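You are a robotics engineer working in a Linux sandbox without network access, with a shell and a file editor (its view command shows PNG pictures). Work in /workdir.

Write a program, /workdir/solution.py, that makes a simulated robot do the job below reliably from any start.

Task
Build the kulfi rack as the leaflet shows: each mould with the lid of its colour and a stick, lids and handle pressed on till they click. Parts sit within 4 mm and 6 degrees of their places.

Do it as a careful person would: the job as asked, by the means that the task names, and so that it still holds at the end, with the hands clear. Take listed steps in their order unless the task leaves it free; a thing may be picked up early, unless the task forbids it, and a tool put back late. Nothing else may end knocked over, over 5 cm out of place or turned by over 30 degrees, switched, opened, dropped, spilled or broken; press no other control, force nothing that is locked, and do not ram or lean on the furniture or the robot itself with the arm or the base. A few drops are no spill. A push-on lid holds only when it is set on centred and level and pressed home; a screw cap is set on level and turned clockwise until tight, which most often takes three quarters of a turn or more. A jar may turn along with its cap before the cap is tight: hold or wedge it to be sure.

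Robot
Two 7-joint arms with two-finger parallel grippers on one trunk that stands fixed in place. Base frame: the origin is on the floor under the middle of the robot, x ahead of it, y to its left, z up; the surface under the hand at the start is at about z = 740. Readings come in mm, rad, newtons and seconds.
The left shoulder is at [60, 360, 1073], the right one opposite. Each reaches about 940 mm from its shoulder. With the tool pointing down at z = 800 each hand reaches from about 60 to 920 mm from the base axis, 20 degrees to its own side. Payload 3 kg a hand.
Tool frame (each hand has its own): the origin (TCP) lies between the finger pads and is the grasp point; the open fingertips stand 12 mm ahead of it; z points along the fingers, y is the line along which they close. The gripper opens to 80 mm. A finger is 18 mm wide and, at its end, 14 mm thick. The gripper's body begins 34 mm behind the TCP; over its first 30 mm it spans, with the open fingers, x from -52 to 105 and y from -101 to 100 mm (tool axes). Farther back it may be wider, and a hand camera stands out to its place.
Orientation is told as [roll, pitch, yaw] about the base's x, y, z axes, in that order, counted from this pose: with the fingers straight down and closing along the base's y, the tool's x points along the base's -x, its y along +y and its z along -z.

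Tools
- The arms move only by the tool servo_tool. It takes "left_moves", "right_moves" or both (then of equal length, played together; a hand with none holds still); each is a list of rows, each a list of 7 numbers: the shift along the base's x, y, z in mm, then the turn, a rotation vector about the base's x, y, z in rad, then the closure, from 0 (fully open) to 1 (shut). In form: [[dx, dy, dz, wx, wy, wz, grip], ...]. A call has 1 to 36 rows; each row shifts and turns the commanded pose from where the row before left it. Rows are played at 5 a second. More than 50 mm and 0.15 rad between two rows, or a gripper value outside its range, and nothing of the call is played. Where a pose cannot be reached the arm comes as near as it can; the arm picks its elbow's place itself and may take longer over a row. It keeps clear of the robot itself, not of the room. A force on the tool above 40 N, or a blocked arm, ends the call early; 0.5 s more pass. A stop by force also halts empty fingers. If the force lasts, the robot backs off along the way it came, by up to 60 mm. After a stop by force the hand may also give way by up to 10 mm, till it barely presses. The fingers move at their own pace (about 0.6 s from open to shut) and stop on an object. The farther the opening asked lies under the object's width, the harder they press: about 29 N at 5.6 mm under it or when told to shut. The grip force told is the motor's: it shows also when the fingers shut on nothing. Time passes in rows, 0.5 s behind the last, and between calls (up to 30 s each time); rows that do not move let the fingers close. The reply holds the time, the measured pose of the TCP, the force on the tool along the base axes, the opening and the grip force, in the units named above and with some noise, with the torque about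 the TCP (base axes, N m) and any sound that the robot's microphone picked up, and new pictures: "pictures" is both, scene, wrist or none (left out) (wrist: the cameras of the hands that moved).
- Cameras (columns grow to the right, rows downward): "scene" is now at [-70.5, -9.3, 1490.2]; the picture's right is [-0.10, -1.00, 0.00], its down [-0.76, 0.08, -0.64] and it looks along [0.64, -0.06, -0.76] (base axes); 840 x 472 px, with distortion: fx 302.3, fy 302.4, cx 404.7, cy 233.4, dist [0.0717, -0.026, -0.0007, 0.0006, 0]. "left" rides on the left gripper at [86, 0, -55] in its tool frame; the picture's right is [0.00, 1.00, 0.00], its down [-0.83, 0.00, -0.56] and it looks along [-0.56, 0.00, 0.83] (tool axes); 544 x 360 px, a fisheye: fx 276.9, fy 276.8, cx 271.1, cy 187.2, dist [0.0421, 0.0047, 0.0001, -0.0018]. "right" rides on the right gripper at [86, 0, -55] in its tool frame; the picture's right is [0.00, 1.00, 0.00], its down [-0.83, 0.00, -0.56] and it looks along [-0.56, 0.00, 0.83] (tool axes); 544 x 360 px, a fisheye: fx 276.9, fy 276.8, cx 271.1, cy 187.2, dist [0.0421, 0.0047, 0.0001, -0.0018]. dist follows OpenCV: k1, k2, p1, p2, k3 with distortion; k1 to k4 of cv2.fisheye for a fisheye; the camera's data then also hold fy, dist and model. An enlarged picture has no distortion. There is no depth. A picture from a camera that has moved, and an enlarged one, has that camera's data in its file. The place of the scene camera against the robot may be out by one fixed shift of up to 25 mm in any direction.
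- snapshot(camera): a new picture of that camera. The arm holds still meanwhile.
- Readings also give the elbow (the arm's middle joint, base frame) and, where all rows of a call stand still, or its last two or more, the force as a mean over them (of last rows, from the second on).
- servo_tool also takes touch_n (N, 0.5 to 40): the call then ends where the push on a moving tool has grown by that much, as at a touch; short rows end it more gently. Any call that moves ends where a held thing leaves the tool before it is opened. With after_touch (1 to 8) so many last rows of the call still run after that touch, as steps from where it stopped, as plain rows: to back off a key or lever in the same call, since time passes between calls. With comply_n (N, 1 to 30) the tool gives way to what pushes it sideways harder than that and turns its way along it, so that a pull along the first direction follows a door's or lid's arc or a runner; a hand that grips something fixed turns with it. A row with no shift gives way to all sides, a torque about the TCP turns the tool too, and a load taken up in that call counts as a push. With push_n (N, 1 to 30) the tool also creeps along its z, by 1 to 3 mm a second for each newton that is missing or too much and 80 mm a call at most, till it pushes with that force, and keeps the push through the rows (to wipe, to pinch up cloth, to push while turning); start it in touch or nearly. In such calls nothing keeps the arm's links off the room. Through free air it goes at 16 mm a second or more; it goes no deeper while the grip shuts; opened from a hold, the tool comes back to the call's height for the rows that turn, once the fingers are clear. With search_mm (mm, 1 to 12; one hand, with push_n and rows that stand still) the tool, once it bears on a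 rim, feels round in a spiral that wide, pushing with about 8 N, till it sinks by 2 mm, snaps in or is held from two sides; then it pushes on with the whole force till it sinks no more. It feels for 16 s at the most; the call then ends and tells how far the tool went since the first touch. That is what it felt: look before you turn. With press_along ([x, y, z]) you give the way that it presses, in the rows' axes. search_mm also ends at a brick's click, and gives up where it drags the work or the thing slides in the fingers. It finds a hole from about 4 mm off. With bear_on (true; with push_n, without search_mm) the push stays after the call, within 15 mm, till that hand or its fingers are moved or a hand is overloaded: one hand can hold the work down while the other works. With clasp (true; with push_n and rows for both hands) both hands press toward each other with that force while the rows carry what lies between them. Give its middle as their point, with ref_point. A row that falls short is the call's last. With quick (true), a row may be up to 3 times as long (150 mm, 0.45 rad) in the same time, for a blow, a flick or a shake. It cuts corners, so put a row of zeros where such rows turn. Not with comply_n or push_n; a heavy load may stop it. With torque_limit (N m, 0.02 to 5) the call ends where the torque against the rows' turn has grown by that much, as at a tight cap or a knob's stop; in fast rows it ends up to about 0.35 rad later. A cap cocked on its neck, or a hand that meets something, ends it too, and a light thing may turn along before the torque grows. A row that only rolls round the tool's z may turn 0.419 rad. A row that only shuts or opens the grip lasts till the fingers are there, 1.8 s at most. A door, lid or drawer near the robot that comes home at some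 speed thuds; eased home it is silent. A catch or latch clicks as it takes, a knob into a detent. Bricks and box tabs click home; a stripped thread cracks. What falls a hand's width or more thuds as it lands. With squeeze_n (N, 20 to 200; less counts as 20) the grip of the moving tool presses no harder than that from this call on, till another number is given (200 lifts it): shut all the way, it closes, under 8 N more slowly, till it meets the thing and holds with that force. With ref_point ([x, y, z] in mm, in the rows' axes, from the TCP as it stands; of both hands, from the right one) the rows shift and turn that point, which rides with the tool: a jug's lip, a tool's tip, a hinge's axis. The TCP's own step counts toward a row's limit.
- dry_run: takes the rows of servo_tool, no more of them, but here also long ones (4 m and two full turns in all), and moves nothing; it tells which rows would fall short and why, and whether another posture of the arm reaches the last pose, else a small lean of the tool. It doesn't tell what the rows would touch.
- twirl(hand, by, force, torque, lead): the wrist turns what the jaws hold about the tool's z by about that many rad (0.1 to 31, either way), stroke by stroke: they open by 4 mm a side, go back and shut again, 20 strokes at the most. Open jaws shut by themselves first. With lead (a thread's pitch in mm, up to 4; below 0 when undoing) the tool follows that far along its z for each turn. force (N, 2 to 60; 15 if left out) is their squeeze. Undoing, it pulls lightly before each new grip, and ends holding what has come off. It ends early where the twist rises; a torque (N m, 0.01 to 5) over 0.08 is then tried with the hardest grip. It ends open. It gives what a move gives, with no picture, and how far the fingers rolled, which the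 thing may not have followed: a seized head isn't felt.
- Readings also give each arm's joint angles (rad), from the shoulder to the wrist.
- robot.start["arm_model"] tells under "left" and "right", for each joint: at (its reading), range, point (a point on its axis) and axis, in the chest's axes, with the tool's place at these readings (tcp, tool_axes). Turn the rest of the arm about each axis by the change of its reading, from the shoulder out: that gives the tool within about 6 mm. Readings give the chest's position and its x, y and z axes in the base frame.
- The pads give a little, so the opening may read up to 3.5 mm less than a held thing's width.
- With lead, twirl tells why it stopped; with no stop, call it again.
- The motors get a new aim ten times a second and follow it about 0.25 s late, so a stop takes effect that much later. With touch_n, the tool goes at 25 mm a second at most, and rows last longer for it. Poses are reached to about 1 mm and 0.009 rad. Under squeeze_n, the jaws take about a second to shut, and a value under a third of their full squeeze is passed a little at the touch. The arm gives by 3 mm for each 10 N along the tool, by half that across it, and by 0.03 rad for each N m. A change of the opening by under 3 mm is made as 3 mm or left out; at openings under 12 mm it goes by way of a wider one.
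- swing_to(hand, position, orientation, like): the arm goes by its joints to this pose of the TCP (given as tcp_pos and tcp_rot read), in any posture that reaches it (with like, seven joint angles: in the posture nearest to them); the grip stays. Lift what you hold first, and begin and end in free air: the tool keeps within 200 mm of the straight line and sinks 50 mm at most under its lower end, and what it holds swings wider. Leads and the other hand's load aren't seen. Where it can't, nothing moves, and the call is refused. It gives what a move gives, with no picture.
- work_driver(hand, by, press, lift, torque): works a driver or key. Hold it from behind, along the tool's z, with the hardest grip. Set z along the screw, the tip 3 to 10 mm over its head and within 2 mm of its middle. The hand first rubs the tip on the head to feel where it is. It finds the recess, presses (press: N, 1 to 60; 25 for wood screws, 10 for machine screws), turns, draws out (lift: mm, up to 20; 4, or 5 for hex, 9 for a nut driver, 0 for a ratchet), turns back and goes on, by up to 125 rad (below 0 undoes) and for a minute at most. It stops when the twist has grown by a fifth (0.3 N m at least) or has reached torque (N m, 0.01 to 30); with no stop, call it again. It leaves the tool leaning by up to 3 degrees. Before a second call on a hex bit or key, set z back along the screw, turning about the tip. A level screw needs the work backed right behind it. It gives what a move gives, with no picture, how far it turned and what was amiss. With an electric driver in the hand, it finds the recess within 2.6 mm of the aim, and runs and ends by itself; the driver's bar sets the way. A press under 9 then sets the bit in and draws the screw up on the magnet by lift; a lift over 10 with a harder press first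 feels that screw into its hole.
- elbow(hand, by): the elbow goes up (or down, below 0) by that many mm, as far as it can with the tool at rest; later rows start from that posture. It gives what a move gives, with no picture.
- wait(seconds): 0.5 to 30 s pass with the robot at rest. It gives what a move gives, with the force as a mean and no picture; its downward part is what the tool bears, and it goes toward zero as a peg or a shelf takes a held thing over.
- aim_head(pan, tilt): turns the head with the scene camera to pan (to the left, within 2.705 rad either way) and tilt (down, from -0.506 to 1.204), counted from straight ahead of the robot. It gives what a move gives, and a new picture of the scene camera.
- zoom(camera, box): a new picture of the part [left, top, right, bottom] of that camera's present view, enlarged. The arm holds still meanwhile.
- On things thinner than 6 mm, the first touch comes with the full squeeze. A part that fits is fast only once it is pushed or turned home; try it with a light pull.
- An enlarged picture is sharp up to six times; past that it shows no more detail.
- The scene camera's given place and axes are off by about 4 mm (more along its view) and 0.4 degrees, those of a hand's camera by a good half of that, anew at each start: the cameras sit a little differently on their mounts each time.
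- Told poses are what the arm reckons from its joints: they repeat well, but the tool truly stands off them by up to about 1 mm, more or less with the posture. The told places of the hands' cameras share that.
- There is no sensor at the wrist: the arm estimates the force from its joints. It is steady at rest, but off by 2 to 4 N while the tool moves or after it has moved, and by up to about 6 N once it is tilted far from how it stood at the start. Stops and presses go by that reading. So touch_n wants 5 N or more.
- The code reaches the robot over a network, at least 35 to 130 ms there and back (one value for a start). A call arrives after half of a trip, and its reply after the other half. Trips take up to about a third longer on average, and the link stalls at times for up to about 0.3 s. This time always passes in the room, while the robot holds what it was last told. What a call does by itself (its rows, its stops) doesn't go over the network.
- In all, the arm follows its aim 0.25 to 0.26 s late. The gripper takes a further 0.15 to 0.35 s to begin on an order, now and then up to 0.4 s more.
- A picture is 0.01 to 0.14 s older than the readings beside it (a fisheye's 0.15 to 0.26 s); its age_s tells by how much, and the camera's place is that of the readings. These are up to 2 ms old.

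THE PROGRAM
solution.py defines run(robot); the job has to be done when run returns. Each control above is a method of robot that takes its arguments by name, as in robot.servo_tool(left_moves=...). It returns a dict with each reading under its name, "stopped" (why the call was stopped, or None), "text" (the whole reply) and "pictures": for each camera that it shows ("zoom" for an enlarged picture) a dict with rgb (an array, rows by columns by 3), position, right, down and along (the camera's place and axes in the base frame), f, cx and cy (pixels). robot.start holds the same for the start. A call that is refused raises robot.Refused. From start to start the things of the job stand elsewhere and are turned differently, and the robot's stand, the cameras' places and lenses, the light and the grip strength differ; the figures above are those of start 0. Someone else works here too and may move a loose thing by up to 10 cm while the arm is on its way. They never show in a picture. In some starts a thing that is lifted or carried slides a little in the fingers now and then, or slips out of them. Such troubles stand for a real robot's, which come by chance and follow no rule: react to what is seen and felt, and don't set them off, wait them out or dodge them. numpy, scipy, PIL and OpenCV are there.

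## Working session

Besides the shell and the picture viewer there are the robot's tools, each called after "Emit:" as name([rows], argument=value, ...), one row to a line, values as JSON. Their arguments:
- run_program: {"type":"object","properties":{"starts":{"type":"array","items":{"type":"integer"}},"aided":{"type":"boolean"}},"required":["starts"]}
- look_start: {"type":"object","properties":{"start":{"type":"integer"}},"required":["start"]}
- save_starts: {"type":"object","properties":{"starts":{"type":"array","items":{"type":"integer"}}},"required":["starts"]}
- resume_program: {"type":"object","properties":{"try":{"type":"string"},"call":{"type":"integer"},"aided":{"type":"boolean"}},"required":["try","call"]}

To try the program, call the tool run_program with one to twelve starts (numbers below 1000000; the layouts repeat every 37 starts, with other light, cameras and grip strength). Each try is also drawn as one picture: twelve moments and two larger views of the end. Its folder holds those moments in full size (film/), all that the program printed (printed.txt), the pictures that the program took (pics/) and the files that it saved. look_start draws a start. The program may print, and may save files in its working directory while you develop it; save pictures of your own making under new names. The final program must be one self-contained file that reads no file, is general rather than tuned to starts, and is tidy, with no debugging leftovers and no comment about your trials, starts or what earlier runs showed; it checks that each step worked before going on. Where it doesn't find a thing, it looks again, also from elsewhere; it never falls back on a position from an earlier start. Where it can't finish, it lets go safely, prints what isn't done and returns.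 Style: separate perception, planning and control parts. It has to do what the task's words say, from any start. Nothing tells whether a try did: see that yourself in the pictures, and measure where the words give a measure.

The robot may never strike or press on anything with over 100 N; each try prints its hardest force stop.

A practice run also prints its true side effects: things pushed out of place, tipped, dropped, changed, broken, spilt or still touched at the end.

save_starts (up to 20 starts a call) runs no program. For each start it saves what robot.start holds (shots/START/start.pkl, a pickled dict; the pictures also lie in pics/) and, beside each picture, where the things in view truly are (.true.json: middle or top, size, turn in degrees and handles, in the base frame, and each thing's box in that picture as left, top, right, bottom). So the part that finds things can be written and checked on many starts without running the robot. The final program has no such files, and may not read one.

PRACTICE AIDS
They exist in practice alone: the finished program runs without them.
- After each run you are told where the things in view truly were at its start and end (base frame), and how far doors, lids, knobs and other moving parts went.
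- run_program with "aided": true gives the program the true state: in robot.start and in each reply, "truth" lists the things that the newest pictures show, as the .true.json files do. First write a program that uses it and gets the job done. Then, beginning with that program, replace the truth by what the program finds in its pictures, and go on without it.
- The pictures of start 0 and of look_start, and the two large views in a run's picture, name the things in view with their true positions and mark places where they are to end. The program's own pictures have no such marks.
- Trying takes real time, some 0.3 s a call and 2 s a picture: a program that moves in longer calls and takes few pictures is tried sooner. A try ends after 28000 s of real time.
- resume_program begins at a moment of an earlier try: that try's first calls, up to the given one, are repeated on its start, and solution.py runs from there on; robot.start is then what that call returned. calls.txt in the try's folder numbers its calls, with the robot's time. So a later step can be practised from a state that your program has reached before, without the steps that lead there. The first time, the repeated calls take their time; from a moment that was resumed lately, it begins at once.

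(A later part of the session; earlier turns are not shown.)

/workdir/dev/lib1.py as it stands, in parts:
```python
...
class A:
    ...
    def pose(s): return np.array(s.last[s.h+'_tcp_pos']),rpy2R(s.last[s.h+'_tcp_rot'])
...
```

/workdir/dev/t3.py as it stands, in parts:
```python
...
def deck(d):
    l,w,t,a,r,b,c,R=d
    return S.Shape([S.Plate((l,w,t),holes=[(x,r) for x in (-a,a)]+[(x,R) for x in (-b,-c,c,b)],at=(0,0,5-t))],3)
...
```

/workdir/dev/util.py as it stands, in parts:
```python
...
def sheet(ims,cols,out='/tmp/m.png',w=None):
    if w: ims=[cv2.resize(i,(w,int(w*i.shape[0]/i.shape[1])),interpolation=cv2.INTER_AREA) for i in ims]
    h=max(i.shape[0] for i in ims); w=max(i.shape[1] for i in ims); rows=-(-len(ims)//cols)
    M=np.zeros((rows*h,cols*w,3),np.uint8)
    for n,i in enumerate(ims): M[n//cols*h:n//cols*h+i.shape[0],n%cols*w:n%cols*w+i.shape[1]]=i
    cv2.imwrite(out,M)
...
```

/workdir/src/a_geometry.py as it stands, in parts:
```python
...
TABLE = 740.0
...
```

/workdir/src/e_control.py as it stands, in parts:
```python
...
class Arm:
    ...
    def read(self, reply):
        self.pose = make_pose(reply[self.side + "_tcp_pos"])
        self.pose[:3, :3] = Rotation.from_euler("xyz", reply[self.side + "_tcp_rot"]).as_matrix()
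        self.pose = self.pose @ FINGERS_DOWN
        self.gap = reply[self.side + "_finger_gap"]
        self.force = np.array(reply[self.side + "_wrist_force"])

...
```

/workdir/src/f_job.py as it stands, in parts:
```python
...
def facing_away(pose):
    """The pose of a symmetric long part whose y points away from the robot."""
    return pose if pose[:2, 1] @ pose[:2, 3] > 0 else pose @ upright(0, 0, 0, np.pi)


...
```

```bash
cd /workdir; cat src/c_find.py src/d_plan.py
```

```text
# ======================================================================================
# Perception: finding a part anywhere in a picture
# ======================================================================================

@dataclass
class Stance:
    """A way for a part to rest, and the colours that it then shows.

    Each probe is (points, colour, whether they should have it); no colour means the part's
    own. The points of a round part are given with x toward the camera. A part that is not
    round looks the same again after the given turn.
    """
    shape: Shape
    rest: np.ndarray
    probes: list
    turn: float = 0.0


def spread(xs, ys, zs):
    return np.array(list(itertools.product(xs, ys, zs)), float)


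def on_leaflet(xs, heights):
    return np.array([(x, h * np.sin(LEAFLET_LEAN), h * np.cos(LEAFLET_LEAN))
                     for x in xs for h in heights])


DECK_ON_TRAY = Stance(DECK, upright(0, 0, TABLE + 20), [
    (spread((-108, 0, 108), (-17, 17), [5]), "pale", True),
    (spread(MOULD_PLACES.values(), (-6, 6), [4]), "pale", False),
    (spread((-130, -54, 54, 130), (-19, 19), [5]), "pale", True),
    (np.vstack([spread((-100, 0, 100), (-38, 38), [3]), spread((-148, 148), (-15, 15), [3])]),
     "pale", False)], np.pi)
BASE_ON_TABLE = Stance(BASE, upright(0, 0, TABLE), [
    (spread((-100, 0, 100), (-30, 30), [10]), "pale", True),
    (spread((-128, -81, -27, 27, 81, 128), (-28, 0, 28), [10]), "pale", True),
    (spread((-100, -35, 35, 100), (-53, 53), [8]), "pale", False),
    (spread((-150, 150), (-25, 25), [8]), "pale", False)], np.pi)
HANDLE_ON_TRAY = Stance(HANDLE, upright(0, 0, TABLE + 9), [
    (spread((-36, -12, 12, 36), [0], [103.5]), "red", True),
    (spread(PIN_PLACES, [0], (6, 14)), "red", True),
    (spread((-60, 60), [0], [103.5]), "red", False)], np.pi)
HOLDER_ON_TABLE = Stance(FULL_HOLDER, upright(0, 0, TABLE + 8), [
    (spread(POST_STANDS[:1], [0], (22, 29, 36)), "black", True),
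    (spread(POST_STANDS[1:], [0], (22, 29, 36)), "black", True),
    (spread((-58, -12, 0, 12, 58), (-12, 12), [29]), "black", False)], 2 * np.pi)
MOULD_STANDING = Stance(MOULD, upright(0, 0, TABLE), [
    (circle(11, 85, 9)[0], "", True),
    (np.array([(19, 0, 70), (16.5, 9.5, 70), (16.5, -9.5, 70)]), "", True),
    (spread([16], (-5, 0, 5), (25, 42)), "", False),
    (np.vstack([spread((-8, 4), (-29, 29), [85]), [(-30, 0, 85)]]), "", False)])
LID_FLAT = Stance(LID, upright(0, 0, TABLE), [
    (circle(17, 12, 9)[0], "", True),
    (np.vstack([spread((-8, 8), (-31, 31), [6]), [(31, 0, 0), (-31, 0, 12)]]), "", False)])
LEAFLET_STANDING = Stance(LEAFLET, upright(0, 0, TABLE), [
    (on_leaflet((-195, -10, 195), [8]), "pale", True),
    (spread((-190, -120, -40, 40, 120, 190), [-14], [0]), "pale", False),
    (on_leaflet((-200, 200), (25, 60, 100, 150, 220)), "pale", True),
    (np.vstack([on_leaflet((-224, 224), [4]), spread((-224, 224), [-8], [0])]), "pale", False)],
    2 * np.pi)


def colour_score(view, stance, colour, x, y, yaw):
    """For each place and turn, how well the colours there match the stance's probes."""
    score, live = np.ones(len(x)), np.arange(len(x))
    for points, paint, wanted in stance.probes:
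        cos, sin = np.cos(yaw[live, None]), np.sin(yaw[live, None])
        px, py, pz = points.T
        world = np.stack(np.broadcast_arrays(x[live, None] + cos * px - sin * py,
                                             y[live, None] + sin * px + cos * py,
                                             stance.rest[2, 3] + pz), -1)
        pixels = np.rint(view.project(world)).astype(int)
        shown = view.shows(pixels, 0)
        pixels[~shown] = 0
        share = view.paint(paint or colour)[pixels[..., 1], pixels[..., 0]]
        score[live] *= np.where(shown, share if wanted else 1 - share, 0.4 * (not wanted)).mean(1)
        live = live[score[live] > 0.15]
    return np.where(score > 0.15, score, 0)


def spot(view, stance, colour, centre, radius):
    """Yields the likeliest poses of a part near the centre, judged by colour alone."""
    step = 3.5 if stance.shape.half_length < 100 else 6.0
    x, y = np.mgrid[-radius:radius:step, -radius:radius:step].reshape(2, -1)
    x, y = np.array([x, y])[:, np.hypot(x, y) < radius] + np.array(centre)[:2, None]
    if stance.turn:
        yaws = np.arange(0, stance.turn, 1.4 * step / stance.shape.half_length)
        scores = np.array([colour_score(view, stance, colour, x, y, x * 0 + yaw) for yaw in yaws])
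    else:
        yaws = np.arctan2(view.eye[1] - y, view.eye[0] - x)
        scores = colour_score(view, stance, colour, x, y, yaws)[None]
    turns, places = np.nonzero(scores)
    scores = scores[turns, places]
    x, y, yaws = x[places], y[places], yaws[turns if stance.turn else places]
    while scores.any():
        best = scores.argmax()
        yield scores[best], upright(x[best], y[best], 0, yaws[best]) @ stance.rest
        same = np.hypot(x - x[best], y - y[best]) < 20
        scores[same & (abs(wrap(yaws - yaws[best])) < np.pi / 2)] = 0


def resting_freedom(thing, turns, reach, height=1.5):
    """Freedom of a thing that rests on something: it may lie off sideways and be turned."""
    turn = min(reach / thing.shape.half_length, 0.2) if turns else 0
    return Freedom(make_pose(thing.middle), (reach, reach, height * (height > 2), 0, 0, turn),
                   (2 * reach, 2 * reach, height, 0.002, 0.002, 2 * turn + 1e-3))


def is_hidden(view, thing, others):
    """Whether most of a thing's upper side lies behind other things."""
    top = carry(thing.pose, thing.shape.balls[:, :3])
    top = top[top[:, 2] >= np.median(top[:, 2])][::3]
    rays = top[:, None] + RAY_STEPS[:, None] * unit(view.eye - top)[:, None]
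    return np.any([other.contains(rays).any(1) for other in others], axis=0).mean() > 0.6


def find(view, stance, colour, centre, radius, others=(), height=1.5):
    """Where the view may show the part near the centre: (score, pose), the best first."""
    found = []
    for colours, pose in itertools.islice(spot(view, stance, colour, centre, radius), 25):
        thing = Thing("", stance.shape, pose)
        if len(found) == 6 or any(score > 0.9 * colours ** 0.5 for score, _ in found):
            break
        if not is_hidden(view, thing, others):
            freedom = resting_freedom(thing, stance.turn > 0, 10, height)
            fit = measure([view], thing, freedom, others, tries=1 + (stance.turn > 0))
            found.append((fit.quality * colours ** 0.5, fit.pose))
    return sorted(found, key=lambda item: -item[0])


def wall_distance(view, leaflet):
    """How far behind the leaflet's foot the pale wall stands, judged by the table's back edge."""
    depths = np.arange(190, 300, 5)
    pixels = np.rint(view.project(carry(leaflet, spread((270, 290, 310), depths, [0])))).astype(int)
    shown = view.shows(pixels, 0)
    pixels[~shown] = 0
    pale = np.where(shown, view.paint("pale")[pixels[:, 1], pixels[:, 0]], 1).reshape(3, -1)
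    return depths[np.argmax(pale.mean(0) > 0.5)] + 18


# ======================================================================================
# Planning
# ======================================================================================

SIDES = {"left": 1, "right": -1}
FINGERS_DOWN = np.diag([-1.0, 1, -1, 1])
UPPER_ARM, FOREARM, WRIST_OFFSET, WRIST_TO_TCP = 326.6, 392.8, 88.0, 207.0
WRIST_ROLL = 158 * DEG
MAX_TILT = 58 * DEG


@dataclass
class Kind:
    """How a kind of part is taken and put in."""
    shape: Shape
    grip_height: float      # of the TCP over the part's bottom
    width: float            # between the closed fingers
    opening: float          # between the fingers as they come down
    depth: float            # by which it goes into its seat
    hover: float            # height over its seat from which both are looked at
    grip_yaw: float = None  # of the tool against the part; none if the part is round
    max_pitch: float = MAX_TILT
    rolls: tuple = (0.0,)
    shallow: float = 0.0    # by which slanting fingers may stop short of its axis
    snaps: bool = False

    def spins(self):
        """The turns about its own axis that leave the part as it is."""
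        return np.arange(0, 360, 7.5 if self.grip_yaw is None else 180) * DEG

    def grips(self):
        """The tool poses in the part's frame that leave the hand's body clear of the part."""
        for pitch, roll in itertools.product(np.arange(-56, 57, 7) * DEG, self.rolls):
            grip = (upright(0, 0, self.grip_height, self.grip_yaw or 0)
                    @ make_pose(turn=(roll, 0, 0)) @ make_pose(turn=(0, pitch, 0)) @ FINGERS_DOWN
                    @ make_pose((0, 0, -self.shallow * abs(np.sin(pitch)))))
            gaps = box_distance(HAND_BODY, inside_frame(grip, self.shape.balls[:, :3]))
            if abs(pitch) <= self.max_pitch and np.min(gaps - self.shape.balls[:, 3]) > 3:
                yield grip


POSTS = Kind(POST, 40, 18, 36, 16, 45)
DECKS = Kind(DECK, 4, 14, 30, 18, 50, grip_yaw=np.pi / 2, max_pitch=35 * DEG)
MOULDS = Kind(MOULD, 74, 41, 62, 53, 85, shallow=8)
LIDS = Kind(LID, 13.5, 47, 64, 8, 50, shallow=3, snaps=True)
STICKS = Kind(STICK, 117, 5, 22, 91, 125)
HANDLES = Kind(HANDLE, 103.5, 15, 36, 14, 45, grip_yaw=0.0, max_pitch=16 * DEG,
               rolls=(-24 * DEG, 24 * DEG), snaps=True)


def shoulder_of(side):
    return np.array([60.0, 360.0 * SIDES[side], 1073.0])


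def posture(side, tool):
    """Rough posture of an arm, elbow up: flange, wrist, elbow and the roll from its middle."""
    shoulder, axis = shoulder_of(side), tool[:3, 2]
    flange, elbow = tool[:3, 3] - WRIST_TO_TCP * axis, shoulder
    for _ in range(3):
        back = unit(elbow - flange - (elbow - flange) @ axis * axis)
        wrist = flange + WRIST_OFFSET * back
        span, along = np.linalg.norm(wrist - shoulder), unit(wrist - shoulder)
        ahead = np.clip((span ** 2 + UPPER_ARM ** 2 - FOREARM ** 2) / (2 * span), 0, UPPER_ARM)
        rise = np.sqrt(UPPER_ARM ** 2 - ahead ** 2) * unit(UP - along[2] * along)
        elbow = shoulder + ahead * along + rise
    roll = np.arctan2(-np.cross(back, tool[:3, 0]) @ axis, back @ tool[:3, 0])
    return flange, wrist, elbow, wrap(roll + 45 * DEG * SIDES[side])


def heading(side, tool):
    """The tool's turn about the vertical, counted so that the wrist needs no full turn."""
    offset = tool[:3, 3] - shoulder_of(side)
    near = np.arctan2(offset[1], offset[0]) - 45 * DEG * SIDES[side] + posture(side, tool)[3]
    return near + wrap(np.arctan2(-tool[0, 1], tool[1, 1]) - near)


def strain(side, tool):
    """How awkward a tool pose is for an arm; infinite if it is out of reach."""
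    _, wrist, _, roll = posture(side, tool)
    offset = wrist - shoulder_of(side)
    span, tilt = np.linalg.norm(offset), np.arccos(-np.clip(tool[2, 2], -1, 1))
    if span > UPPER_ARM + FOREARM - 1 or abs(roll) > WRIST_ROLL or tilt > MAX_TILT + 0.01:
        return np.inf
    outward = unit(offset * (1, 1, 0))
    terms = [(span - 650) / 22, (330 - span) / 30, (abs(roll) - 125 * DEG) / (20 * DEG),
             abs(tool[:3, 2] @ np.cross(UP, outward)) / 0.45, -tool[:3, 2] @ outward / 0.4,
             tilt / 0.6, (100 - SIDES[side] * tool[1, 3]) / 170, abs(roll) / 3]
    return float((np.maximum(terms, 0) ** 2).sum())


def between(side, start, goal, shares):
    """Poses on the straight way from start to goal."""
    turns = [heading(side, pose) for pose in (start, goal)]
    tilts = [Rotation.from_matrix((upright(0, 0, 0, -turn) @ pose @ FINGERS_DOWN)[:3, :3])
             .as_rotvec() for turn, pose in zip(turns, (start, goal))]
    ends = np.c_[[start[:3, 3], goal[:3, 3]], turns, tilts]
    rows = ends[0] + np.asarray(shares)[:, None] * (ends[1] - ends[0])
    return [upright(*row[:4]) @ make_pose(turn=row[4:]) @ FINGERS_DOWN for row in rows]


def extent(side, start, goal):
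    """Length and turn of the straight way from start to goal."""
    tilt = np.arccos(np.clip(start[:3, 2] @ goal[:3, 2], -1, 1))
    poses = between(side, start, goal, (0, 0.01))
    turn = 100 * Rotation.from_matrix(poses[1][:3, :3] @ poses[0][:3, :3].T).magnitude()
    return np.linalg.norm(goal[:3, 3] - start[:3, 3]), max(turn, tilt)


class Obstacles:
    """The things that a hand has to keep clear of, as a cloud of small balls."""

    def __init__(self, things):
        self.balls = np.vstack([thing.balls() for thing in things] + [[0, 0, 0, 0]])
        self.tree = cKDTree(self.balls[:, :3])

    def near(self, tool, radius=260):
        return self.balls[self.tree.query_ball_point(carry(tool, (0, 0, -110)), radius)]

    def hand_gap(self, tool, opening, sweep=False):
        """Least distance of the hand from the balls; with sweep, also on its way straight up."""
        balls = self.near(tool)
        if sweep:
            high = balls[balls[:, 2] > tool[2, 3] + 45]
            balls = np.vstack([balls] + [high - (0, 0, drop, 0) for drop in (20, 40, 65)])
        local = inside_frame(tool, balls[:, :3])
        close = (abs(local - (25, 0, -140)) < (125, 140, 190)).all(1)
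        boxes = np.vstack([HAND_BODY, finger_boxes(opening)])
        return np.min(box_distance(boxes, local[close]) - balls[close, 3], initial=40)

    def arm_gap(self, side, tool):
        flange, wrist, elbow, _ = posture(side, tool)
        spine = np.vstack([flange, np.linspace(wrist, elbow, 8)])
        return min(self.tree.query(spine)[0].min(), spine[:, 2].min() - TABLE - 20) - 68

    def load_gap(self, thing):
        balls = thing.balls()
        return np.min(self.tree.query(balls[:, :3])[0] - balls[:, 3]) - 4


def table_gaps(tool, opening):
    """Height over the table of the lowest corner of the fingers, and of the rest of the hand."""
    return [(carry(tool, boxes.mean(1))[:, 2]
             - (boxes[:, 1] - boxes[:, 0]) / 2 @ abs(tool[2, :3])).min() - TABLE
            for boxes in (finger_boxes(opening), HAND_BODY)]


def crowding(obstacles, tool, opening):
    """How tight it is for a hand that comes straight down to this pose; infinite if too tight."""
    gap, low = obstacles.hand_gap(tool, opening, sweep=True), table_gaps(tool, opening)[1]
    if gap < 2.5 or low < 8:
        return np.inf
    return (max(16 - gap, 0) / 4.5) ** 2 + (max(45 - low, 0) / 18) ** 2


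def above_table(tool):
    """The tool pose, drawn back along the fingers as far as they need to clear the table."""
    lack = max(1.5 - table_gaps(tool, 0)[0], 0)
    return tool @ make_pose((0, 0, lack / tool[2, 2]))


@dataclass
class Transfer:
    """A way to take a part and set it down: the tool's pose in the part's frame at both ends."""
    cost: float
    side: str
    pick: np.ndarray
    place: np.ndarray


def plan_transfers(kind, start, goal, obstacles, sides):
    """The ways to bring a part from its start pose to its goal pose, the best first."""
    tightness = {}

    def best_spins(side, pose, grip):
        options = [upright(0, 0, 0, spin) @ grip for spin in kind.spins()]
        options = [(strain(side, pose @ spun), spun) for spun in options
                   if abs(abs((pose @ spun)[2, 1]) - abs(grip[2, 1])) < 0.08]
        best = (np.inf, None)
        for cost, spun in sorted(options, key=lambda option: option[0]):
            if cost >= best[0]:
                break
            key = (pose @ spun).tobytes()
            if key not in tightness:
                tightness[key] = crowding(obstacles, above_table(pose @ spun), kind.opening)
            if cost + tightness[key] < best[0]:
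                best = (cost + tightness[key], spun)
        return best

    plans = []
    for grip, side in itertools.product(kind.grips(), sides):
        pick_cost, pick = best_spins(side, start, grip)
        place_cost, place = best_spins(side, goal, grip) if pick is not None else (0, None)
        if place is not None:
            plans.append(Transfer(pick_cost + place_cost, side, pick, place))
    return sorted(plans, key=lambda plan: plan.cost)


def plan_route(side, start, goal, obstacles, opening, load=None):
    """Corner poses of the lowest clear way: straight up, across and straight down.

    The load is the held thing with its pose in the tool's frame.
    """
    def is_clear(tool):
        if obstacles.hand_gap(tool, opening) < 14 or obstacles.arm_gap(side, tool) < 5:
            return False
        if load is None:
            return table_gaps(tool, opening)[0] > 55
        held = replace(load, pose=tool @ load.pose)
        return obstacles.load_gap(held) > 12 and held.balls()[:, 2].min() > TABLE + 50

    for level in np.arange(min(start[2, 3], goal[2, 3]), 1200, 20):
        rise, fall = [shifted(pose, (0, 0, max(level - pose[2, 3], 0))) for pose in (start, goal)]
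        length, turn = extent(side, rise, fall)
        shares = np.linspace(0, 1, 2 + int(length / 15 + turn / 0.12))
        if all(is_clear(tool) for tool in between(side, rise, fall, shares)):
            break
    return [rise, fall, goal]
```

```bash
cd /workdir; cat src/e_control.py src/f_job.py
```

```text
# ======================================================================================
# Control
# ======================================================================================

ROWS_PER_CALL = 36
FULL_OPENING = 80.0


class Setback(Exception):
    """Something did not go as planned; the step can be tried again."""


def sounds_in(reply):
    return " ".join(line for line in reply["text"].splitlines() if line.startswith("heard"))


def row_between(start, goal, closure):
    turn = Rotation.from_matrix(goal[:3, :3] @ start[:3, :3].T).as_rotvec()
    return [float(value) for value in (*(goal[:3, 3] - start[:3, 3]), *turn, closure)]


def zoom_box(view, points, margin, smallest):
    """A square of the view's picture round these points, or what of it fits the picture."""
    height, width = view.rgb.shape[:2]
    pixels = np.clip(view.project(points), 0, (width, height))
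    pad = margin * view.scale(points)[:, None]
    low, high = (pixels - pad).min(0), (pixels + pad).max(0)
    half = np.minimum(max((high - low).max(), smallest), (width, height)) / 2
    centre = np.clip((low + high) / 2, half, (width, height) - half)
    return [int(round(value)) for value in (*(centre - half), *(centre + half))]


class Arm:
    """One arm with its gripper and its camera."""

    def __init__(self, robot, side):
        self.robot, self.side = robot, side
        self.read(robot.start)
        self.aim, self.opening = self.pose, FULL_OPENING
        self.picture = robot.start["pictures"][side]
        self.mount = np.linalg.inv(self.pose) @ View(self.picture).told
        self.correction = np.eye(4)
        self.calibrated = False
        self.heard = ""

    def read(self, reply):
        self.pose = make_pose(reply[self.side + "_tcp_pos"])
        self.pose[:3, :3] = Rotation.from_euler("xyz", reply[self.side + "_tcp_rot"]).as_matrix()
        self.pose = self.pose @ FINGERS_DOWN
        self.gap = reply[self.side + "_finger_gap"]
        self.force = np.array(reply[self.side + "_wrist_force"])

    def rows(self, poses):
        closure = 1 - self.opening / FULL_OPENING
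        return [row_between(a, b, closure) for a, b in zip([self.aim, *poses], poses)]

    def play(self, poses, **options):
        """Commands these poses one after the other; tells why it stopped early, if it did."""
        for first in range(0, len(poses), ROWS_PER_CALL):
            chunk = poses[first:first + ROWS_PER_CALL]
            reply = self.robot.servo_tool(**{self.side + "_moves": self.rows(chunk)}, **options)
            self.read(reply)
            self.heard += sounds_in(reply)
            self.aim = chunk[-1]
            if reply["stopped"] or "push_n" in options:
                self.aim = self.pose
                return reply["stopped"]
        return None

    def legs(self, corners, step):
        """Poses along straight legs, each of which starts and ends gently."""
        poses = []
        for start, goal in zip([self.aim, *corners], corners):
            length, turn = extent(self.side, start, goal)
            if length > 0.05 or turn > 0.0005:
                count = int(np.pi / 2 * max(length / step, turn / (step / 320))) + 1
                shares = (1 - np.cos(np.pi * np.arange(1, count + 1) / count)) / 2
                poses += between(self.side, start, goal, shares)
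        return poses

    def move(self, *corners, step=40):
        """Moves through free air, and takes note of how far the arm lags behind its aim."""
        stopped = self.play(self.legs(corners, step) + [corners[-1]])
        if stopped:
            raise Setback(f"the {self.side} arm was stopped: {stopped}")
        miss = np.linalg.norm(self.pose[:3, 3] - self.aim[:3, 3])
        self.aim, = between(self.side, self.aim, self.pose, [1.0 if miss > 1.5 else 0.3])
        return miss

    def go_to(self, goal, within=1.0):
        """Moves straight to a pose and corrects what is left, sideways above all."""
        for _ in range(3):
            self.move(goal, step=20)
            miss = self.pose[:3, 3] - goal[:3, 3]
            if np.linalg.norm(miss * (1, 1, 0.4)) < within:
                return
        if np.linalg.norm(miss) > 3:
            raise Setback(f"the {self.side} arm falls short of its goal")

    def lower(self, level, touch, step=4.0):
        """Sinks straight down to that level, or till it bears on something with that force."""
        drop = self.aim[2, 3] - level
        depths = np.linspace(0, drop, int(max(drop, 0) / step) + 2)[1:]
        return self.play([shifted(self.aim, -depth * UP) for depth in depths], touch_n=touch)

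    def feel_for_hole(self, push):
        """Feels round in a spiral till the held part sinks."""
        self.play([self.aim] * 3, push_n=push, search_mm=4, press_along=[0, 0, -1])

    def set_fingers(self, opening):
        self.opening = opening
        self.play([self.aim] * 3)

    def reaches(self, corners):
        """Whether the arm can follow a way, as far as a dry run tells."""
        poses = []
        for start, goal in zip([self.aim, *corners], corners):
            poses += between(self.side, start, goal, (1 / 3, 2 / 3, 1))
        reply = self.robot.dry_run(**{self.side + "_moves": self.rows(poses)})
        return "short" not in reply["text"]

    def look(self, points=None, margin=8):
        """An enlarged picture of these points, or the whole picture."""
        if points is None:
            return View(self.robot.snapshot(camera=self.side)["pictures"][self.side],
                        self.correction)
        whole = View(self.picture)
        whole.pose = self.pose @ self.mount @ self.correction
        reply = self.robot.zoom(camera=self.side, box=zoom_box(whole, points, margin, 90))
        return View(reply["pictures"]["zoom"], self.correction)


# ======================================================================================
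# The job
# ======================================================================================

FOUND = 0.33    # the least quality of a fit that counts as seeing a part


def parking(side):
    return make_pose((290, 540 * SIDES[side], 1130)) @ FINGERS_DOWN


def raised(pose, height):
    return shifted(pose, height * UP)


def facing_away(pose):
    """The pose of a symmetric long part whose y points away from the robot."""
    return pose if pose[:2, 1] @ pose[:2, 3] > 0 else pose @ upright(0, 0, 0, np.pi)


@dataclass
class Step:
    """One part, the things that bear it, and its place: along the first of them and in height."""
    name: str
    kind: Kind
    bearers: tuple
    level: float
    along: float = 0.0


class Builder:
    def __init__(self, robot):
        self.robot = robot
        self.arms = {side: Arm(robot, side) for side in SIDES}
        self.things = {}
        self.scene_shift = np.zeros(3)
        self.vacant = []
        self.held = None

    # ---------------------------------------------------------------- seeing

    def add(self, name, shape, pose, colour=""):
        self.things[name] = Thing(name, shape, pose, colour)

    def others(self, *names):
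        return [thing for name, thing in self.things.items() if name not in names]

    def blockers(self, arm, name):
        return self.others(name, "wall", "prop") + [Fingers(arm.pose, arm.gap)]

    def scene_view(self, points=None):
        """A picture of the scene camera, enlarged round these points if there are any."""
        if points is None:
            picture = self.scene = self.robot.snapshot(camera="scene")["pictures"]["scene"]
        else:
            whole = self.shifted_view(self.scene)
            pixels = np.clip(whole.project(points), 0, whole.rgb.shape[1::-1])
            box = [int(value) for value in (*pixels.min(0), *pixels.max(0))]
            picture = self.robot.zoom(camera="scene", box=box)["pictures"]["zoom"]
        return self.shifted_view(picture)

    def shifted_view(self, picture):
        view = View(picture)
        view.pose = shifted(view.told, self.scene_shift)
        return view

    def calibrate_camera(self, arm):
        """Looks at the deck from four sides to learn how the hand's camera sits."""
        deck = self.things["deck"]
        offset = deck.middle - shoulder_of(arm.side)
        middle = np.arctan2(offset[1], offset[0]) - 45 * DEG * SIDES[arm.side]
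        level, sightings = deck.pose[2, 3], []
        for turn, height in ((35, 225), (-25, 200), (-85, 215), (95, 205)):
            tool = upright(*deck.middle[:2], level + height, middle + turn * DEG * SIDES[arm.side])
            self.travel(arm, tool @ FINGERS_DOWN @ make_pose((50, 0, 0)))
            if not sightings:
                seen = find(arm.look(), DECK_ON_TRAY if level < TABLE + 30 else
                            replace(DECK_ON_TRAY, rest=upright(0, 0, level), probes=DECK_ON_TRAY.probes[:1]),
                            "", deck.middle, 130, height=6)
                deck.pose = facing_away(seen[0][1])
            view = arm.look(deck.balls()[:, :3])
            freedom = Freedom(deck.pose, (8, 8, 6, 0, 0, 0.02), (20, 20, 8, 0.01, 0.02, 0.1))
            fit = measure([view], deck, freedom, self.blockers(arm, "deck"))
            if fit.quality > 0.5:
                sightings.append((view, fit.pose))
        arm.correction, deck.pose, error = calibrate(sightings, level)
        arm.calibrated = True
        print(f"{arm.side} camera calibrated to {error:.1f} mm")

    def survey(self):
        for arm in self.arms.values():
            arm.move(raised(arm.aim, max(parking(arm.side)[2, 3] - arm.aim[2, 3], 0)), parking(arm.side))
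        whole = self.scene_view()
        score, pose = find(whole, DECK_ON_TRAY, "", (550, 50), 600, height=25)[0]
        self.add("deck", DECK, facing_away(pose))
        frame = self.things["deck"].pose
        views = [self.scene_view(carry(frame, spread(us, (-130, 480), (-20, 110))))
                 for us in ((-520, -40), (-260, 260), (40, 520))]
        middle = views[1]
        ray = make_pose(pose[:3, 3])
        ray[:3, :3] = middle.pose[:3, :3]
        apparent = measure([middle], self.things["deck"],
                           Freedom(ray, (4, 4, 35, 0, 0, 0), (20, 20, 60, 0.007, 0.007, 0.02))).pose
        arm = self.arms["left" if frame[1, 3] > 150 else "right"]
        self.calibrate_camera(arm)
        frame = self.things["deck"].pose
        self.scene_shift = frame[:3, 3] - apparent[:3, 3]
        views = [self.shifted_view(view.picture) for view in views]

        def best(stance, colour, centre, radius, among=views):
            found = [item for view in among for item in
                     find(view, stance, colour, centre, radius, self.others("wall", "prop"))[:1]]
            return max(found, key=lambda item: item[0])[1]

        self.add("handle", HANDLE, facing_away(best(HANDLE_ON_TRAY, "", carry(frame, (0, 45, 0)), 60, views[1:2])))
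        self.add("base", BASE, facing_away(best(BASE_ON_TABLE, "", carry(frame, (0, 160, 0)), 200, views[1:2])))
        base = self.things["base"].pose
        leaflet = best(LEAFLET_STANDING, "", carry(base, (-50, 130, 0)), 220, [self.shifted_view(whole.picture)])
        self.add("leaflet", LEAFLET, leaflet)
        self.add("prop", LEAFLET_PROP, leaflet)
        self.add("wall", WALL, leaflet @ make_pose((0, wall_distance(views[2], leaflet), 0)))
        holder = best(HOLDER_ON_TABLE, "", base[:3, 3], 560)
        self.add("holder", HOLDER, holder)
        for number, x in enumerate(POST_STANDS):
            self.add(f"post {number + 1}", POST, holder @ make_pose((x, 0, 0)))
        for number, x in enumerate(STICK_STANDS):
            self.add(f"stick {number + 1}", STICK, holder @ make_pose((x, STICK_ROW, 0)))
        for name, stance in (("mould", MOULD_STANDING), ("lid", LID_FLAT)):
            for colour in MOULD_PLACES:
                self.add(f"{colour} {name}", stance.shape, best(stance, colour, base[:3, 3], 600), colour)

    def freedom(self, thing, reach, focus=None):
        """How a thing that stands somewhere may be off the pose where it is thought to be."""
        freedom = resting_freedom(thing, thing.shape.half_length > 50, reach, 0.3)
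        if thing.shape is STICK:
            return Freedom(make_pose(carry(thing.pose, (0, 0, 115))), (reach, reach, 0, 0.03, 0.03, 0),
                           (2 * reach, 2 * reach, 0.3, 0.03, 0.03, 1e-3))
        if focus is not None:
            return Freedom(make_pose(focus), (reach, reach, 0, 0, 0, 0.02), (*freedom.sigmas[:5], 0.03))
        return freedom

    def sight(self, arm, thing, views, freedom):
        fit = measure(views, thing, freedom, self.blockers(arm, thing.name))
        if fit.quality < FOUND:
            raise Setback(f"the {thing.name} is not where it was")
        thing.pose = fit.pose

    # ---------------------------------------------------------------- moving

    def travel(self, arm, goal):
        load = self.held and replace(self.held, pose=self.hold)
        obstacles = Obstacles(self.others(load.name if load else ""))
        arm.move(*plan_route(arm.side, arm.aim, goal, obstacles, arm.gap, load), step=28 if load else 42)
        if load:
            self.held.pose = arm.pose @ self.hold

    def take_arm(self, side):
        for arm in self.arms.values():
            if arm.side != side and np.linalg.norm((arm.pose - parking(arm.side))[:3, 3]) > 20:
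                self.travel(arm, parking(arm.side))
        if not self.arms[side].calibrated:
            self.calibrate_camera(self.arms[side])
        return self.arms[side]

    # ---------------------------------------------------------------- steps

    def seat(self, step):
        """The pose that the step's part is to have."""
        first, last = self.things[step.bearers[0]].pose, self.things[step.bearers[-1]].pose
        if len(step.bearers) == 2:
            (x, y), (dx, dy) = (first + last)[:2, 3] / 2, (last - first)[:2, 3]
            return upright(x, y, step.level, np.arctan2(dy, dx))
        x, y, _ = carry(first, (step.along, 0, self.things[step.bearers[0]].shape.middle[2]))
        return upright(x, y, step.level)

    def pick(self, arm, thing, kind, grip):
        look = 50 + 0.45 * thing.shape.half_length
        arm.opening = max(kind.opening, 50) if kind is STICKS else kind.opening
        self.travel(arm, raised(above_table(thing.pose @ grip), look))
        before = thing.pose
        self.sight(arm, thing, [arm.look(thing.balls()[:, :3], 14)], self.freedom(thing, 13))
        grasp = thing.pose @ grip
        if kind.grip_yaw is None:
            grasp[:3, :3] = (before @ grip)[:3, :3]
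        grasp = above_table(grasp)
        arm.opening = kind.opening
        top = thing.balls()[:, 2].max()
        arm.go_to(raised(grasp, max(top - grasp[2, 3], 0) + 22))
        if arm.lower(grasp[2, 3], touch=10, step=5) and arm.pose[2, 3] > grasp[2, 3] + 2.5:
            raise Setback(f"the fingers met something on the way to the {thing.name}")
        arm.go_to(grasp, within=0.8)
        arm.set_fingers(0)
        if abs(arm.gap - kind.width) > 3:
            raise Setback(f"the fingers closed to {arm.gap:.0f} mm, not on the {thing.name}")
        self.held, self.hold = thing, np.linalg.inv(arm.pose) @ thing.pose
        self.hold[1, 3] -= carry(self.hold, (0, 0, kind.grip_height))[1]
        self.vacant.append(thing.pose)
        arm.move(raised(arm.aim, 48), step=12)

    def measure_hold(self, arm, views):
        thing = self.held
        thing.pose = arm.pose @ self.hold
        frame = make_pose(arm.pose[:3, 3])
        across = arm.pose[:3, 1]
        frame[:3, :3] = np.c_[arm.pose[:3, 0], across, arm.pose[:3, 2]]
        freedom = Freedom(frame, (4, 0, 7, 0, 0.12, 0), (1.5, 0.8, 1.5, 0.01, 0.05, 0.01))
        self.sight(arm, thing, views, freedom)
        self.hold = np.linalg.inv(arm.pose) @ thing.pose

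    def tool_for(self, arm, kind, seat):
        """The tool pose, nearest in turn to the present one, that puts the held part at a seat."""
        turn = yaw_of(np.linalg.inv(seat) @ arm.pose @ self.hold)
        if kind.grip_yaw is not None:
            turn = np.pi * round(turn / np.pi)
        return seat @ upright(0, 0, 0, turn) @ np.linalg.inv(self.hold)

    def look_at_seat(self, arm, step):
        seat, held = self.seat(step), self.held.balls()[:, :3]
        if step.kind is HANDLES:
            self.measure_hold(arm, [arm.look(held[np.linalg.norm(held - arm.pose[:3, 3], axis=1) < 50].tolist() + [carry(arm.pose @ self.hold, (x, 0, 0)) for x in PIN_PLACES if (self.hold @ (x, 0, 0, 1))[0] < 0])])
            return
        spots = [carry(seat, (x, 0, step.kind.depth)) for x in (PIN_PLACES if len(step.bearers) == 2 else [0])]
        views = []
        for name, spot_ in zip(step.bearers, spots):
            bearer = self.things[name].balls()[:, :3]
            views.append(arm.look(np.vstack([held[np.linalg.norm((held - spot_)[:, :2], axis=1) < 60],
                                             bearer[np.linalg.norm(bearer - spot_, axis=1) < 45]])))
        self.measure_hold(arm, views)
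        for name, spot_, view in zip(step.bearers, spots, views):
            bearer = self.things[name]
            self.sight(arm, bearer, [view], self.freedom(bearer, 8, spot_ if bearer.shape.half_length > 50 else None))

    def insert(self, arm, step):
        kind = step.kind
        goal = self.tool_for(arm, kind, self.seat(step))
        arm.go_to(raised(goal, kind.depth + 6), within=0.5)
        arm.heard = ""
        if kind.depth > 25:
            arm.lower(goal[2, 3] + 8, touch=9, step=5)
        if kind.depth <= 25 or arm.pose[2, 3] < goal[2, 3] + 10:
            arm.lower(goal[2, 3] - 4, touch=9, step=2)
        print("height", arm.pose[2, 3] - goal[2, 3])
        if arm.pose[2, 3] > goal[2, 3] + 3:
            arm.feel_for_hole(12)
            print("height after search", arm.pose[2, 3] - goal[2, 3])
        if arm.pose[2, 3] > goal[2, 3] + 3.5:
            raise Setback(f"the {step.name} does not go in")
        if kind.snaps:
            for force in (12, 8, 8):
                if "snap" in arm.heard or "click" in arm.heard:
                    break
                arm.lower(arm.aim[2, 3] - 8, touch=force, step=1)
            print("heard", arm.heard)
        arm.move(raised(arm.pose, 0.5), step=5)

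    def release(self, arm, kind, seat):
        thing, self.held = self.held, None
        thing.pose = arm.pose @ self.hold
        thing.pose = upright(*thing.pose[:2, 3], seat[2, 3], yaw_of(thing.pose))
        arm.set_fingers(kind.opening)
        arm.move(raised(arm.aim, 50 + 0.45 * thing.shape.half_length), step=15)
        freedom = self.freedom(thing, 4)
        freedom = replace(freedom, ranges=(4, 4, 4, *freedom.ranges[3:]), sigmas=(4, 4, 2, 0.03, 0.03, freedom.sigmas[5]))
        fit = measure([arm.look(thing.balls()[:, :3])], thing, freedom, self.blockers(arm, thing.name))
        print("check", thing.name, round(fit.quality, 2), (fit.pose - seat)[:3, 3].round(1), round(lean_of(fit.pose) / DEG, 1))
        if thing.shape is DECK:
            thing.pose = facing_away(thing.pose)

    def choose(self, kind, thing, goal):
        plans = plan_transfers(kind, thing.pose, goal, Obstacles(self.others(thing.name)), SIDES)
        return plans[0] if plans else None

    def do(self, step):
        thing, kind = self.things[step.name], step.kind
        plan = self.choose(kind, thing, self.seat(step))
        if plan is None:
            raise Setback(f"no way to bring the {step.name} to its place")
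        arm = self.take_arm(plan.side)
        if kind is HANDLES:
            for name in step.bearers:
                post = self.things[name]
                tool = upright(*post.pose[:2, 3], 935, yaw_of(self.things["deck"].pose) + np.pi / 2) @ FINGERS_DOWN
                arm.opening = 80
                self.travel(arm, tool)
                self.sight(arm, post, [arm.look(post.balls()[:, :3])], self.freedom(post, 4))
        self.pick(arm, thing, kind, plan.pick)
        self.travel(arm, raised(self.seat(step) @ plan.place, kind.hover))
        self.look_at_seat(arm, step)
        self.insert(arm, step)
        self.release(arm, kind, self.seat(step))

    def steps(self):
        posts = ("post 1", "post 2")
        yield from (Step(name, POSTS, ("base",), TABLE + 10, x) for name, x in zip(posts, PIN_PLACES))
        yield Step("deck", DECKS, posts, TABLE + 58)
        yield from (Step(f"{colour} mould", MOULDS, ("deck",), TABLE + 10, x) for colour, x in MOULD_PLACES.items())
        yield from (Step(f"{colour} lid", LIDS, (f"{colour} mould",), TABLE + 87.5) for colour in MOULD_PLACES)
        yield from (Step(f"stick {number + 1}", STICKS, (f"{colour} lid",), TABLE + 15) for number, colour in enumerate(MOULD_PLACES))
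        yield Step("handle", HANDLES, posts, TABLE + 63)

    def build(self):
        self.survey()
        for step in self.steps():
            self.do(step)


def run(robot):
    try:
        Builder(robot).build()
    except Setback as why:
        print("Not done:", why)
```

```bash
cd /workdir; cat dev/debug.py dev/util.py build.sh dev/x_dry.py; ls dev
```

```text
# ---- practice logging (never part of the final program)
import builtins, json, os, pickle, time, traceback
np.set_printoptions(precision=1, suppress=True, linewidth=200)
LOG = open("log.txt", "w"); STATE = {"t": 0, "n": 0, "truth": [], "pic": 0}
def log(*a): builtins.print("%5.0f" % STATE["t"], *a, file=LOG, flush=True)
def print(*a): log("**", *a)
class Spy:
    def __init__(s, r): s.r = r; s.start = r.start; s.Refused = r.Refused
    def __getattr__(s, name):
        def call(**k):
            out = getattr(s.r, name)(**k); STATE["n"] += 1; STATE["t"] = out.get("time_s", STATE["t"])
            if out.get("pictures"):
                T = out.get("truth") or []; STATE["truth"] = T["things"] if isinstance(T, dict) else T
                for p in out["pictures"].values(): p["_truth"] = STATE["truth"]; p["_call"] = STATE["n"]
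            extra = [l for l in out["text"].split("\n") if not l.startswith(("left_", "right_", "time_s", "chest", "head pan", "pictures", "truth"))]
            if name == "servo_tool":
                h = "left" if "left_moves" in k else "right"
                log("   #%d" % STATE["n"], h[0], len(k[h + "_moves"]), {a: b for a, b in k.items() if "moves" not in a} or "", np.array(out[h + "_tcp_pos"]), np.degrees(out[h + "_tcp_rot"]), "F", np.array(out[h + "_wrist_force"]), "gap", out[h + "_finger_gap"], *extra)
            elif name not in ("zoom", "snapshot"): log("   #%d" % STATE["n"], name, *extra)
            return out
        return call
FITS = []
_measure = measure
def measure(views, thing, freedom, others=(), tries=3):
    fit = _measure(views, thing, freedom, others, tries)
    if thing.name:
        new = replace(thing, pose=fit.pose); key = thing.name.split()[0] if thing.name[-1].isdigit() else thing.name.split()[-1]
        T = [t for t in views[0].picture.get("_truth", []) if t["name"].endswith(key) and thing.colour in t["name"]]
        mid = carry(fit.pose, (0, 0, {"post": 34, "deck": 2.5, "mould": 42.5, "lid": 9.5, "stick": 62.5, "base": 13}.get(key, 0)))
        t = min(T, key=lambda t: np.linalg.norm(t["centre"] - mid)) if T else None
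        log(" fit%d" % len(FITS), thing.name, "q%.2f" % fit.quality, "d", new.middle - thing.middle, "lean %.1f" % (lean_of(fit.pose) / DEG), "dyaw %.1f" % (wrap(yaw_of(fit.pose) - yaw_of(thing.pose)) / DEG), *(("ERR", mid - t["centre"], "tilt", t["tilt"]) if t else ()))
        FITS.append(dict(name=thing.name, colour=thing.colour, calls=[v.picture["_call"] for v in views], cams=[v.pose for v in views], positions=[np.array(v.picture["position"]) for v in views], fs=[v.picture["f"] for v in views], before=thing.pose, pose=fit.pose, q=fit.quality, freedom=(freedom.frame, freedom.ranges, freedom.sigmas), truth=t,
                         others=[(o.name, o.pose) if isinstance(o, Thing) else (o.gap, o.pose) for o in others]))
        pickle.dump(FITS, open("fits.pkl", "wb"))
    return fit
_plan = plan_transfers
def plan_transfers(kind, *a, **k):
    plans = _plan(kind, *a, **k)
    log(" plans", ["%s%+.0f:%.0f" % (p.side[0], np.degrees(np.arcsin(p.pick[2, 0])), p.cost) for p in plans[:4]]); return plans
_do = Builder.do
def do(self, step, *a, **k): log("STEP", step.name); return _do(self, step, *a, **k)
Builder.do = do
_run = run
def run(robot):
    try: _run(Spy(robot))
    except Exception: log(traceback.format_exc()); builtins.print(traceback.format_exc()[-600:])
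    LOG.close(); builtins.print(*[l[:150] for l in open("log.txt").read().splitlines() if "**" in l][-2:], sep="\n")
import sys, json, glob, types, numpy as np, cv2
sys.path.insert(0,'/workdir')
def source(upto='z'):
    return ''.join(open(f).read() for f in sorted(glob.glob('/workdir/src/*.py')) if f.split('/')[-1][0]<=upto)
def module(upto='z'):
    m=types.ModuleType('sol'); sys.modules['sol']=m; open('/tmp/sol.py','w').write(source(upto))
    exec(compile(source(upto),'/tmp/sol.py','exec'),m.__dict__); return m
def load(p):
    p=p[:-4] if p.endswith('.png') else p
    d=json.load(open(p+'.json')); d={k:(np.array(v) if isinstance(v,list) else v) for k,v in d.items()}
    d['rgb']=cv2.imread(p+'.png')[:,:,::-1].copy(); return d
def draw(S,view,items,k=1,text='',crop=False):
    """items: (thing, others)"""
    im=cv2.resize(view.rgb[:,:,::-1].astype(np.uint8),None,fx=k,fy=k,interpolation=cv2.INTER_CUBIC); allp=[]
    for t,o in items:
        P,n=S.visible_edges(view,t,o)
        uv=(view.project(S.carry(t.pose,P))+0.5)*k-0.5; allp.append(uv)
        for u in uv: cv2.circle(im,(int(round(u[0]*16)),int(round(u[1]*16))),14,(255,255,0),-1,cv2.LINE_AA,4)
    if crop and len(np.vstack(allp)):
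        a=np.vstack(allp); c=(a.min(0)+a.max(0))/2; h=(a.max(0)-a.min(0)).max()/2+15
        im=cv2.getRectSubPix(im,(int(2*h),int(2*h)),tuple(map(float,c)))
    if crop: im=cv2.resize(im,(crop,crop),interpolation=cv2.INTER_AREA)
    cv2.putText(im,text,(3,14),0,0.5,(0,0,0),3); cv2.putText(im,text,(3,14),0,0.5,(0,255,255),1)
    return im
def sheet(ims,cols,out='/tmp/m.png',w=None):
    if w: ims=[cv2.resize(i,(w,int(w*i.shape[0]/i.shape[1])),interpolation=cv2.INTER_AREA) for i in ims]
    h=max(i.shape[0] for i in ims); w=max(i.shape[1] for i in ims); rows=-(-len(ims)//cols)
    M=np.zeros((rows*h,cols*w,3),np.uint8)
    for n,i in enumerate(ims): M[n//cols*h:n//cols*h+i.shape[0],n%cols*w:n%cols*w+i.shape[1]]=i
    cv2.imwrite(out,M)
np.set_printoptions(precision=2,suppress=True,linewidth=170)
#!/bin/bash
# ./build.sh [debug [extra files]]
cd /workdir; cat src/*.py > solution.py
if [ "$1" = debug ]; then cat dev/debug.py "${@:2}" >> solution.py; fi
python3 -m py_compile solution.py && wc -l solution.py
_survey = Builder.survey
def survey(self):
    _survey(self); a = self.arms["right"]
    a.reaches([raised(a.aim, 30)]); a.reaches([shifted(a.aim, (700, 0, 0))]); a.reaches([make_pose((200, -200, 850)) @ make_pose(turn=(0, -0.8, 0)) @ FINGERS_DOWN])
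    for t in self.things.values(): log(t.name, t.pose[:3, 3], round(yaw_of(t.pose) / DEG))
Builder.survey = survey
cal.json
debug.py
dims.py
leaf.json
leaf37.json
lib0.py
lib1.py
rect.py
scene.json
t2.py
t3.py
t4.py
t5.py
t6.py
t7.py
t8.py
t9.py
t_cal.py
util.py
x_dry.py
```

```bash
cd /workdir; cat runs/015_start5/printed.txt | cut -c1-300 | head -70; cd dev; python3 -c "
from util import *
ims=[cv2.imread('../runs/015_start5/pics/%s.png'%n) for n in ('010_right','028_left','032_left','036_left','042_left','055_zoom')]
sheet(ims,3,w=500)"
```

```text
  102 ** left camera calibrated to 0.1 mm
  124 ** Not done: the base is not where it was
```

View /tmp/m.png

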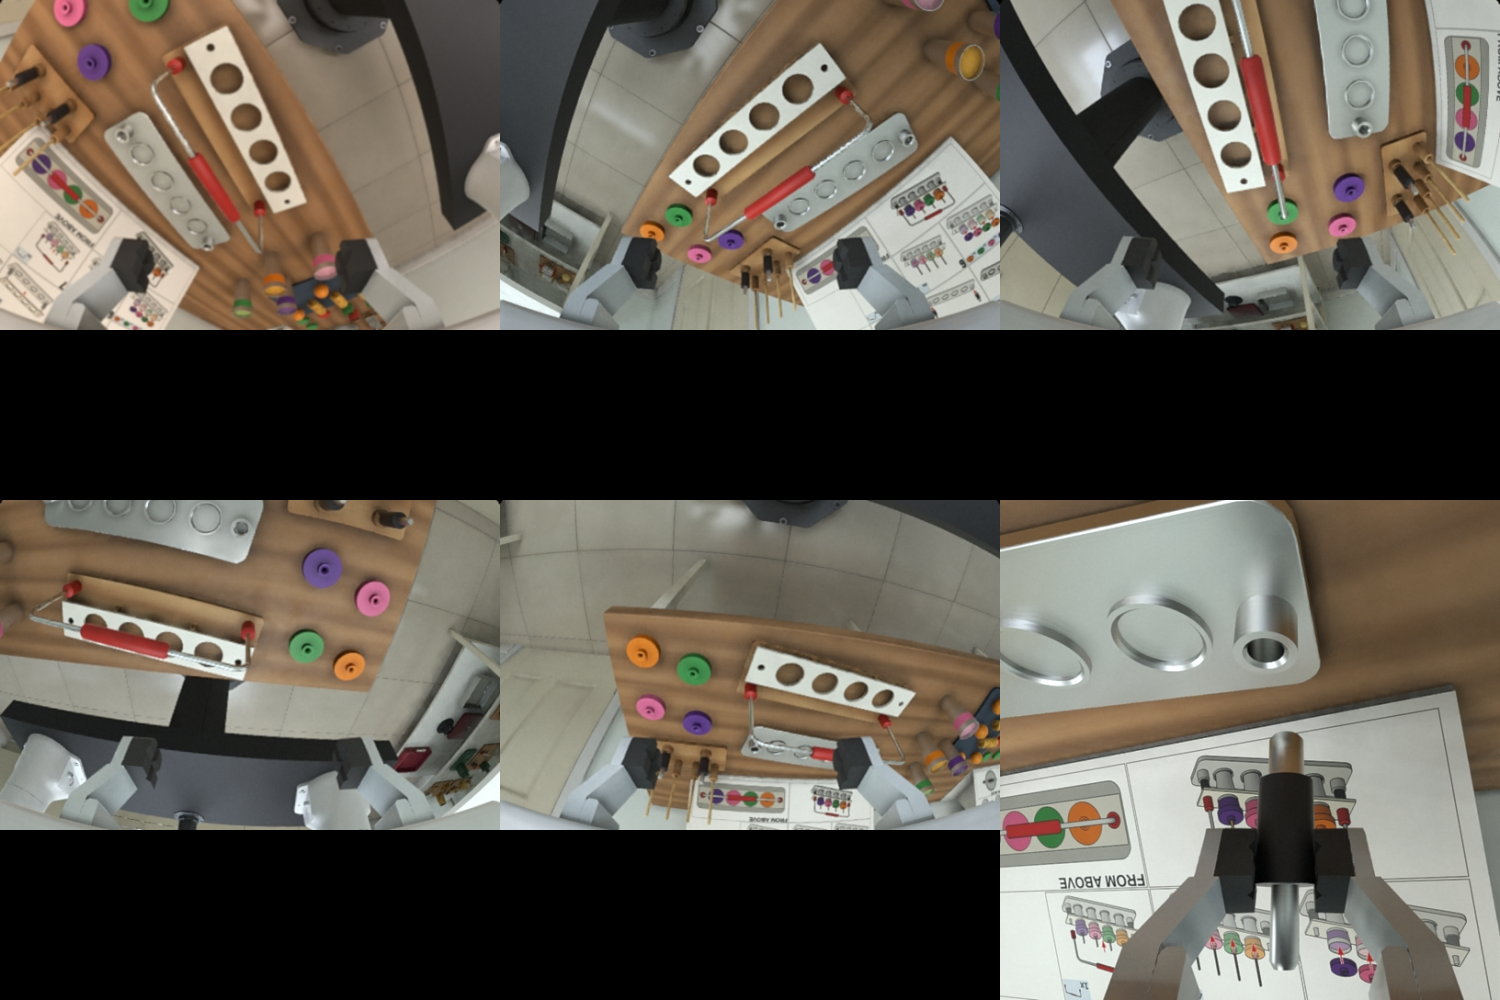

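```bash
cd /workdir; python3 - <<'E'
import re
p='src/f_job.py'; s=open(p).read()
s=s.replace("level, sightings = deck.pose[2, 3], []","level, sightings = TABLE + (20 if not self.deck_seated else 58), []")
s=s.replace("        self.held = None\n\n    # ---------------------------------------------------------------- seeing","        self.held = None\n        self.deck_seated = False\n\n    # ---------------------------------------------------------------- seeing")
s=s.replace("            if not sightings:\n                seen","            if not any(a.calibrated for a in self.arms.values()) and not sightings:\n                seen")
s=s.replace("            thing.pose = facing_away(thing.pose)\n","            thing.pose = facing_away(thing.pose)\n            self.deck_seated = True\n")
open(p,'w').write(s)
p='dev/debug.py'; s=open(p).read()
s=s.replace('''"head pan", "pictures", "truth"))]''','''"head pan", "pictures", "truth", "left joints", "right joints"))]''')
open(p,'w').write(s)
E
./build.sh debug
```

```text
1398 solution.py
```

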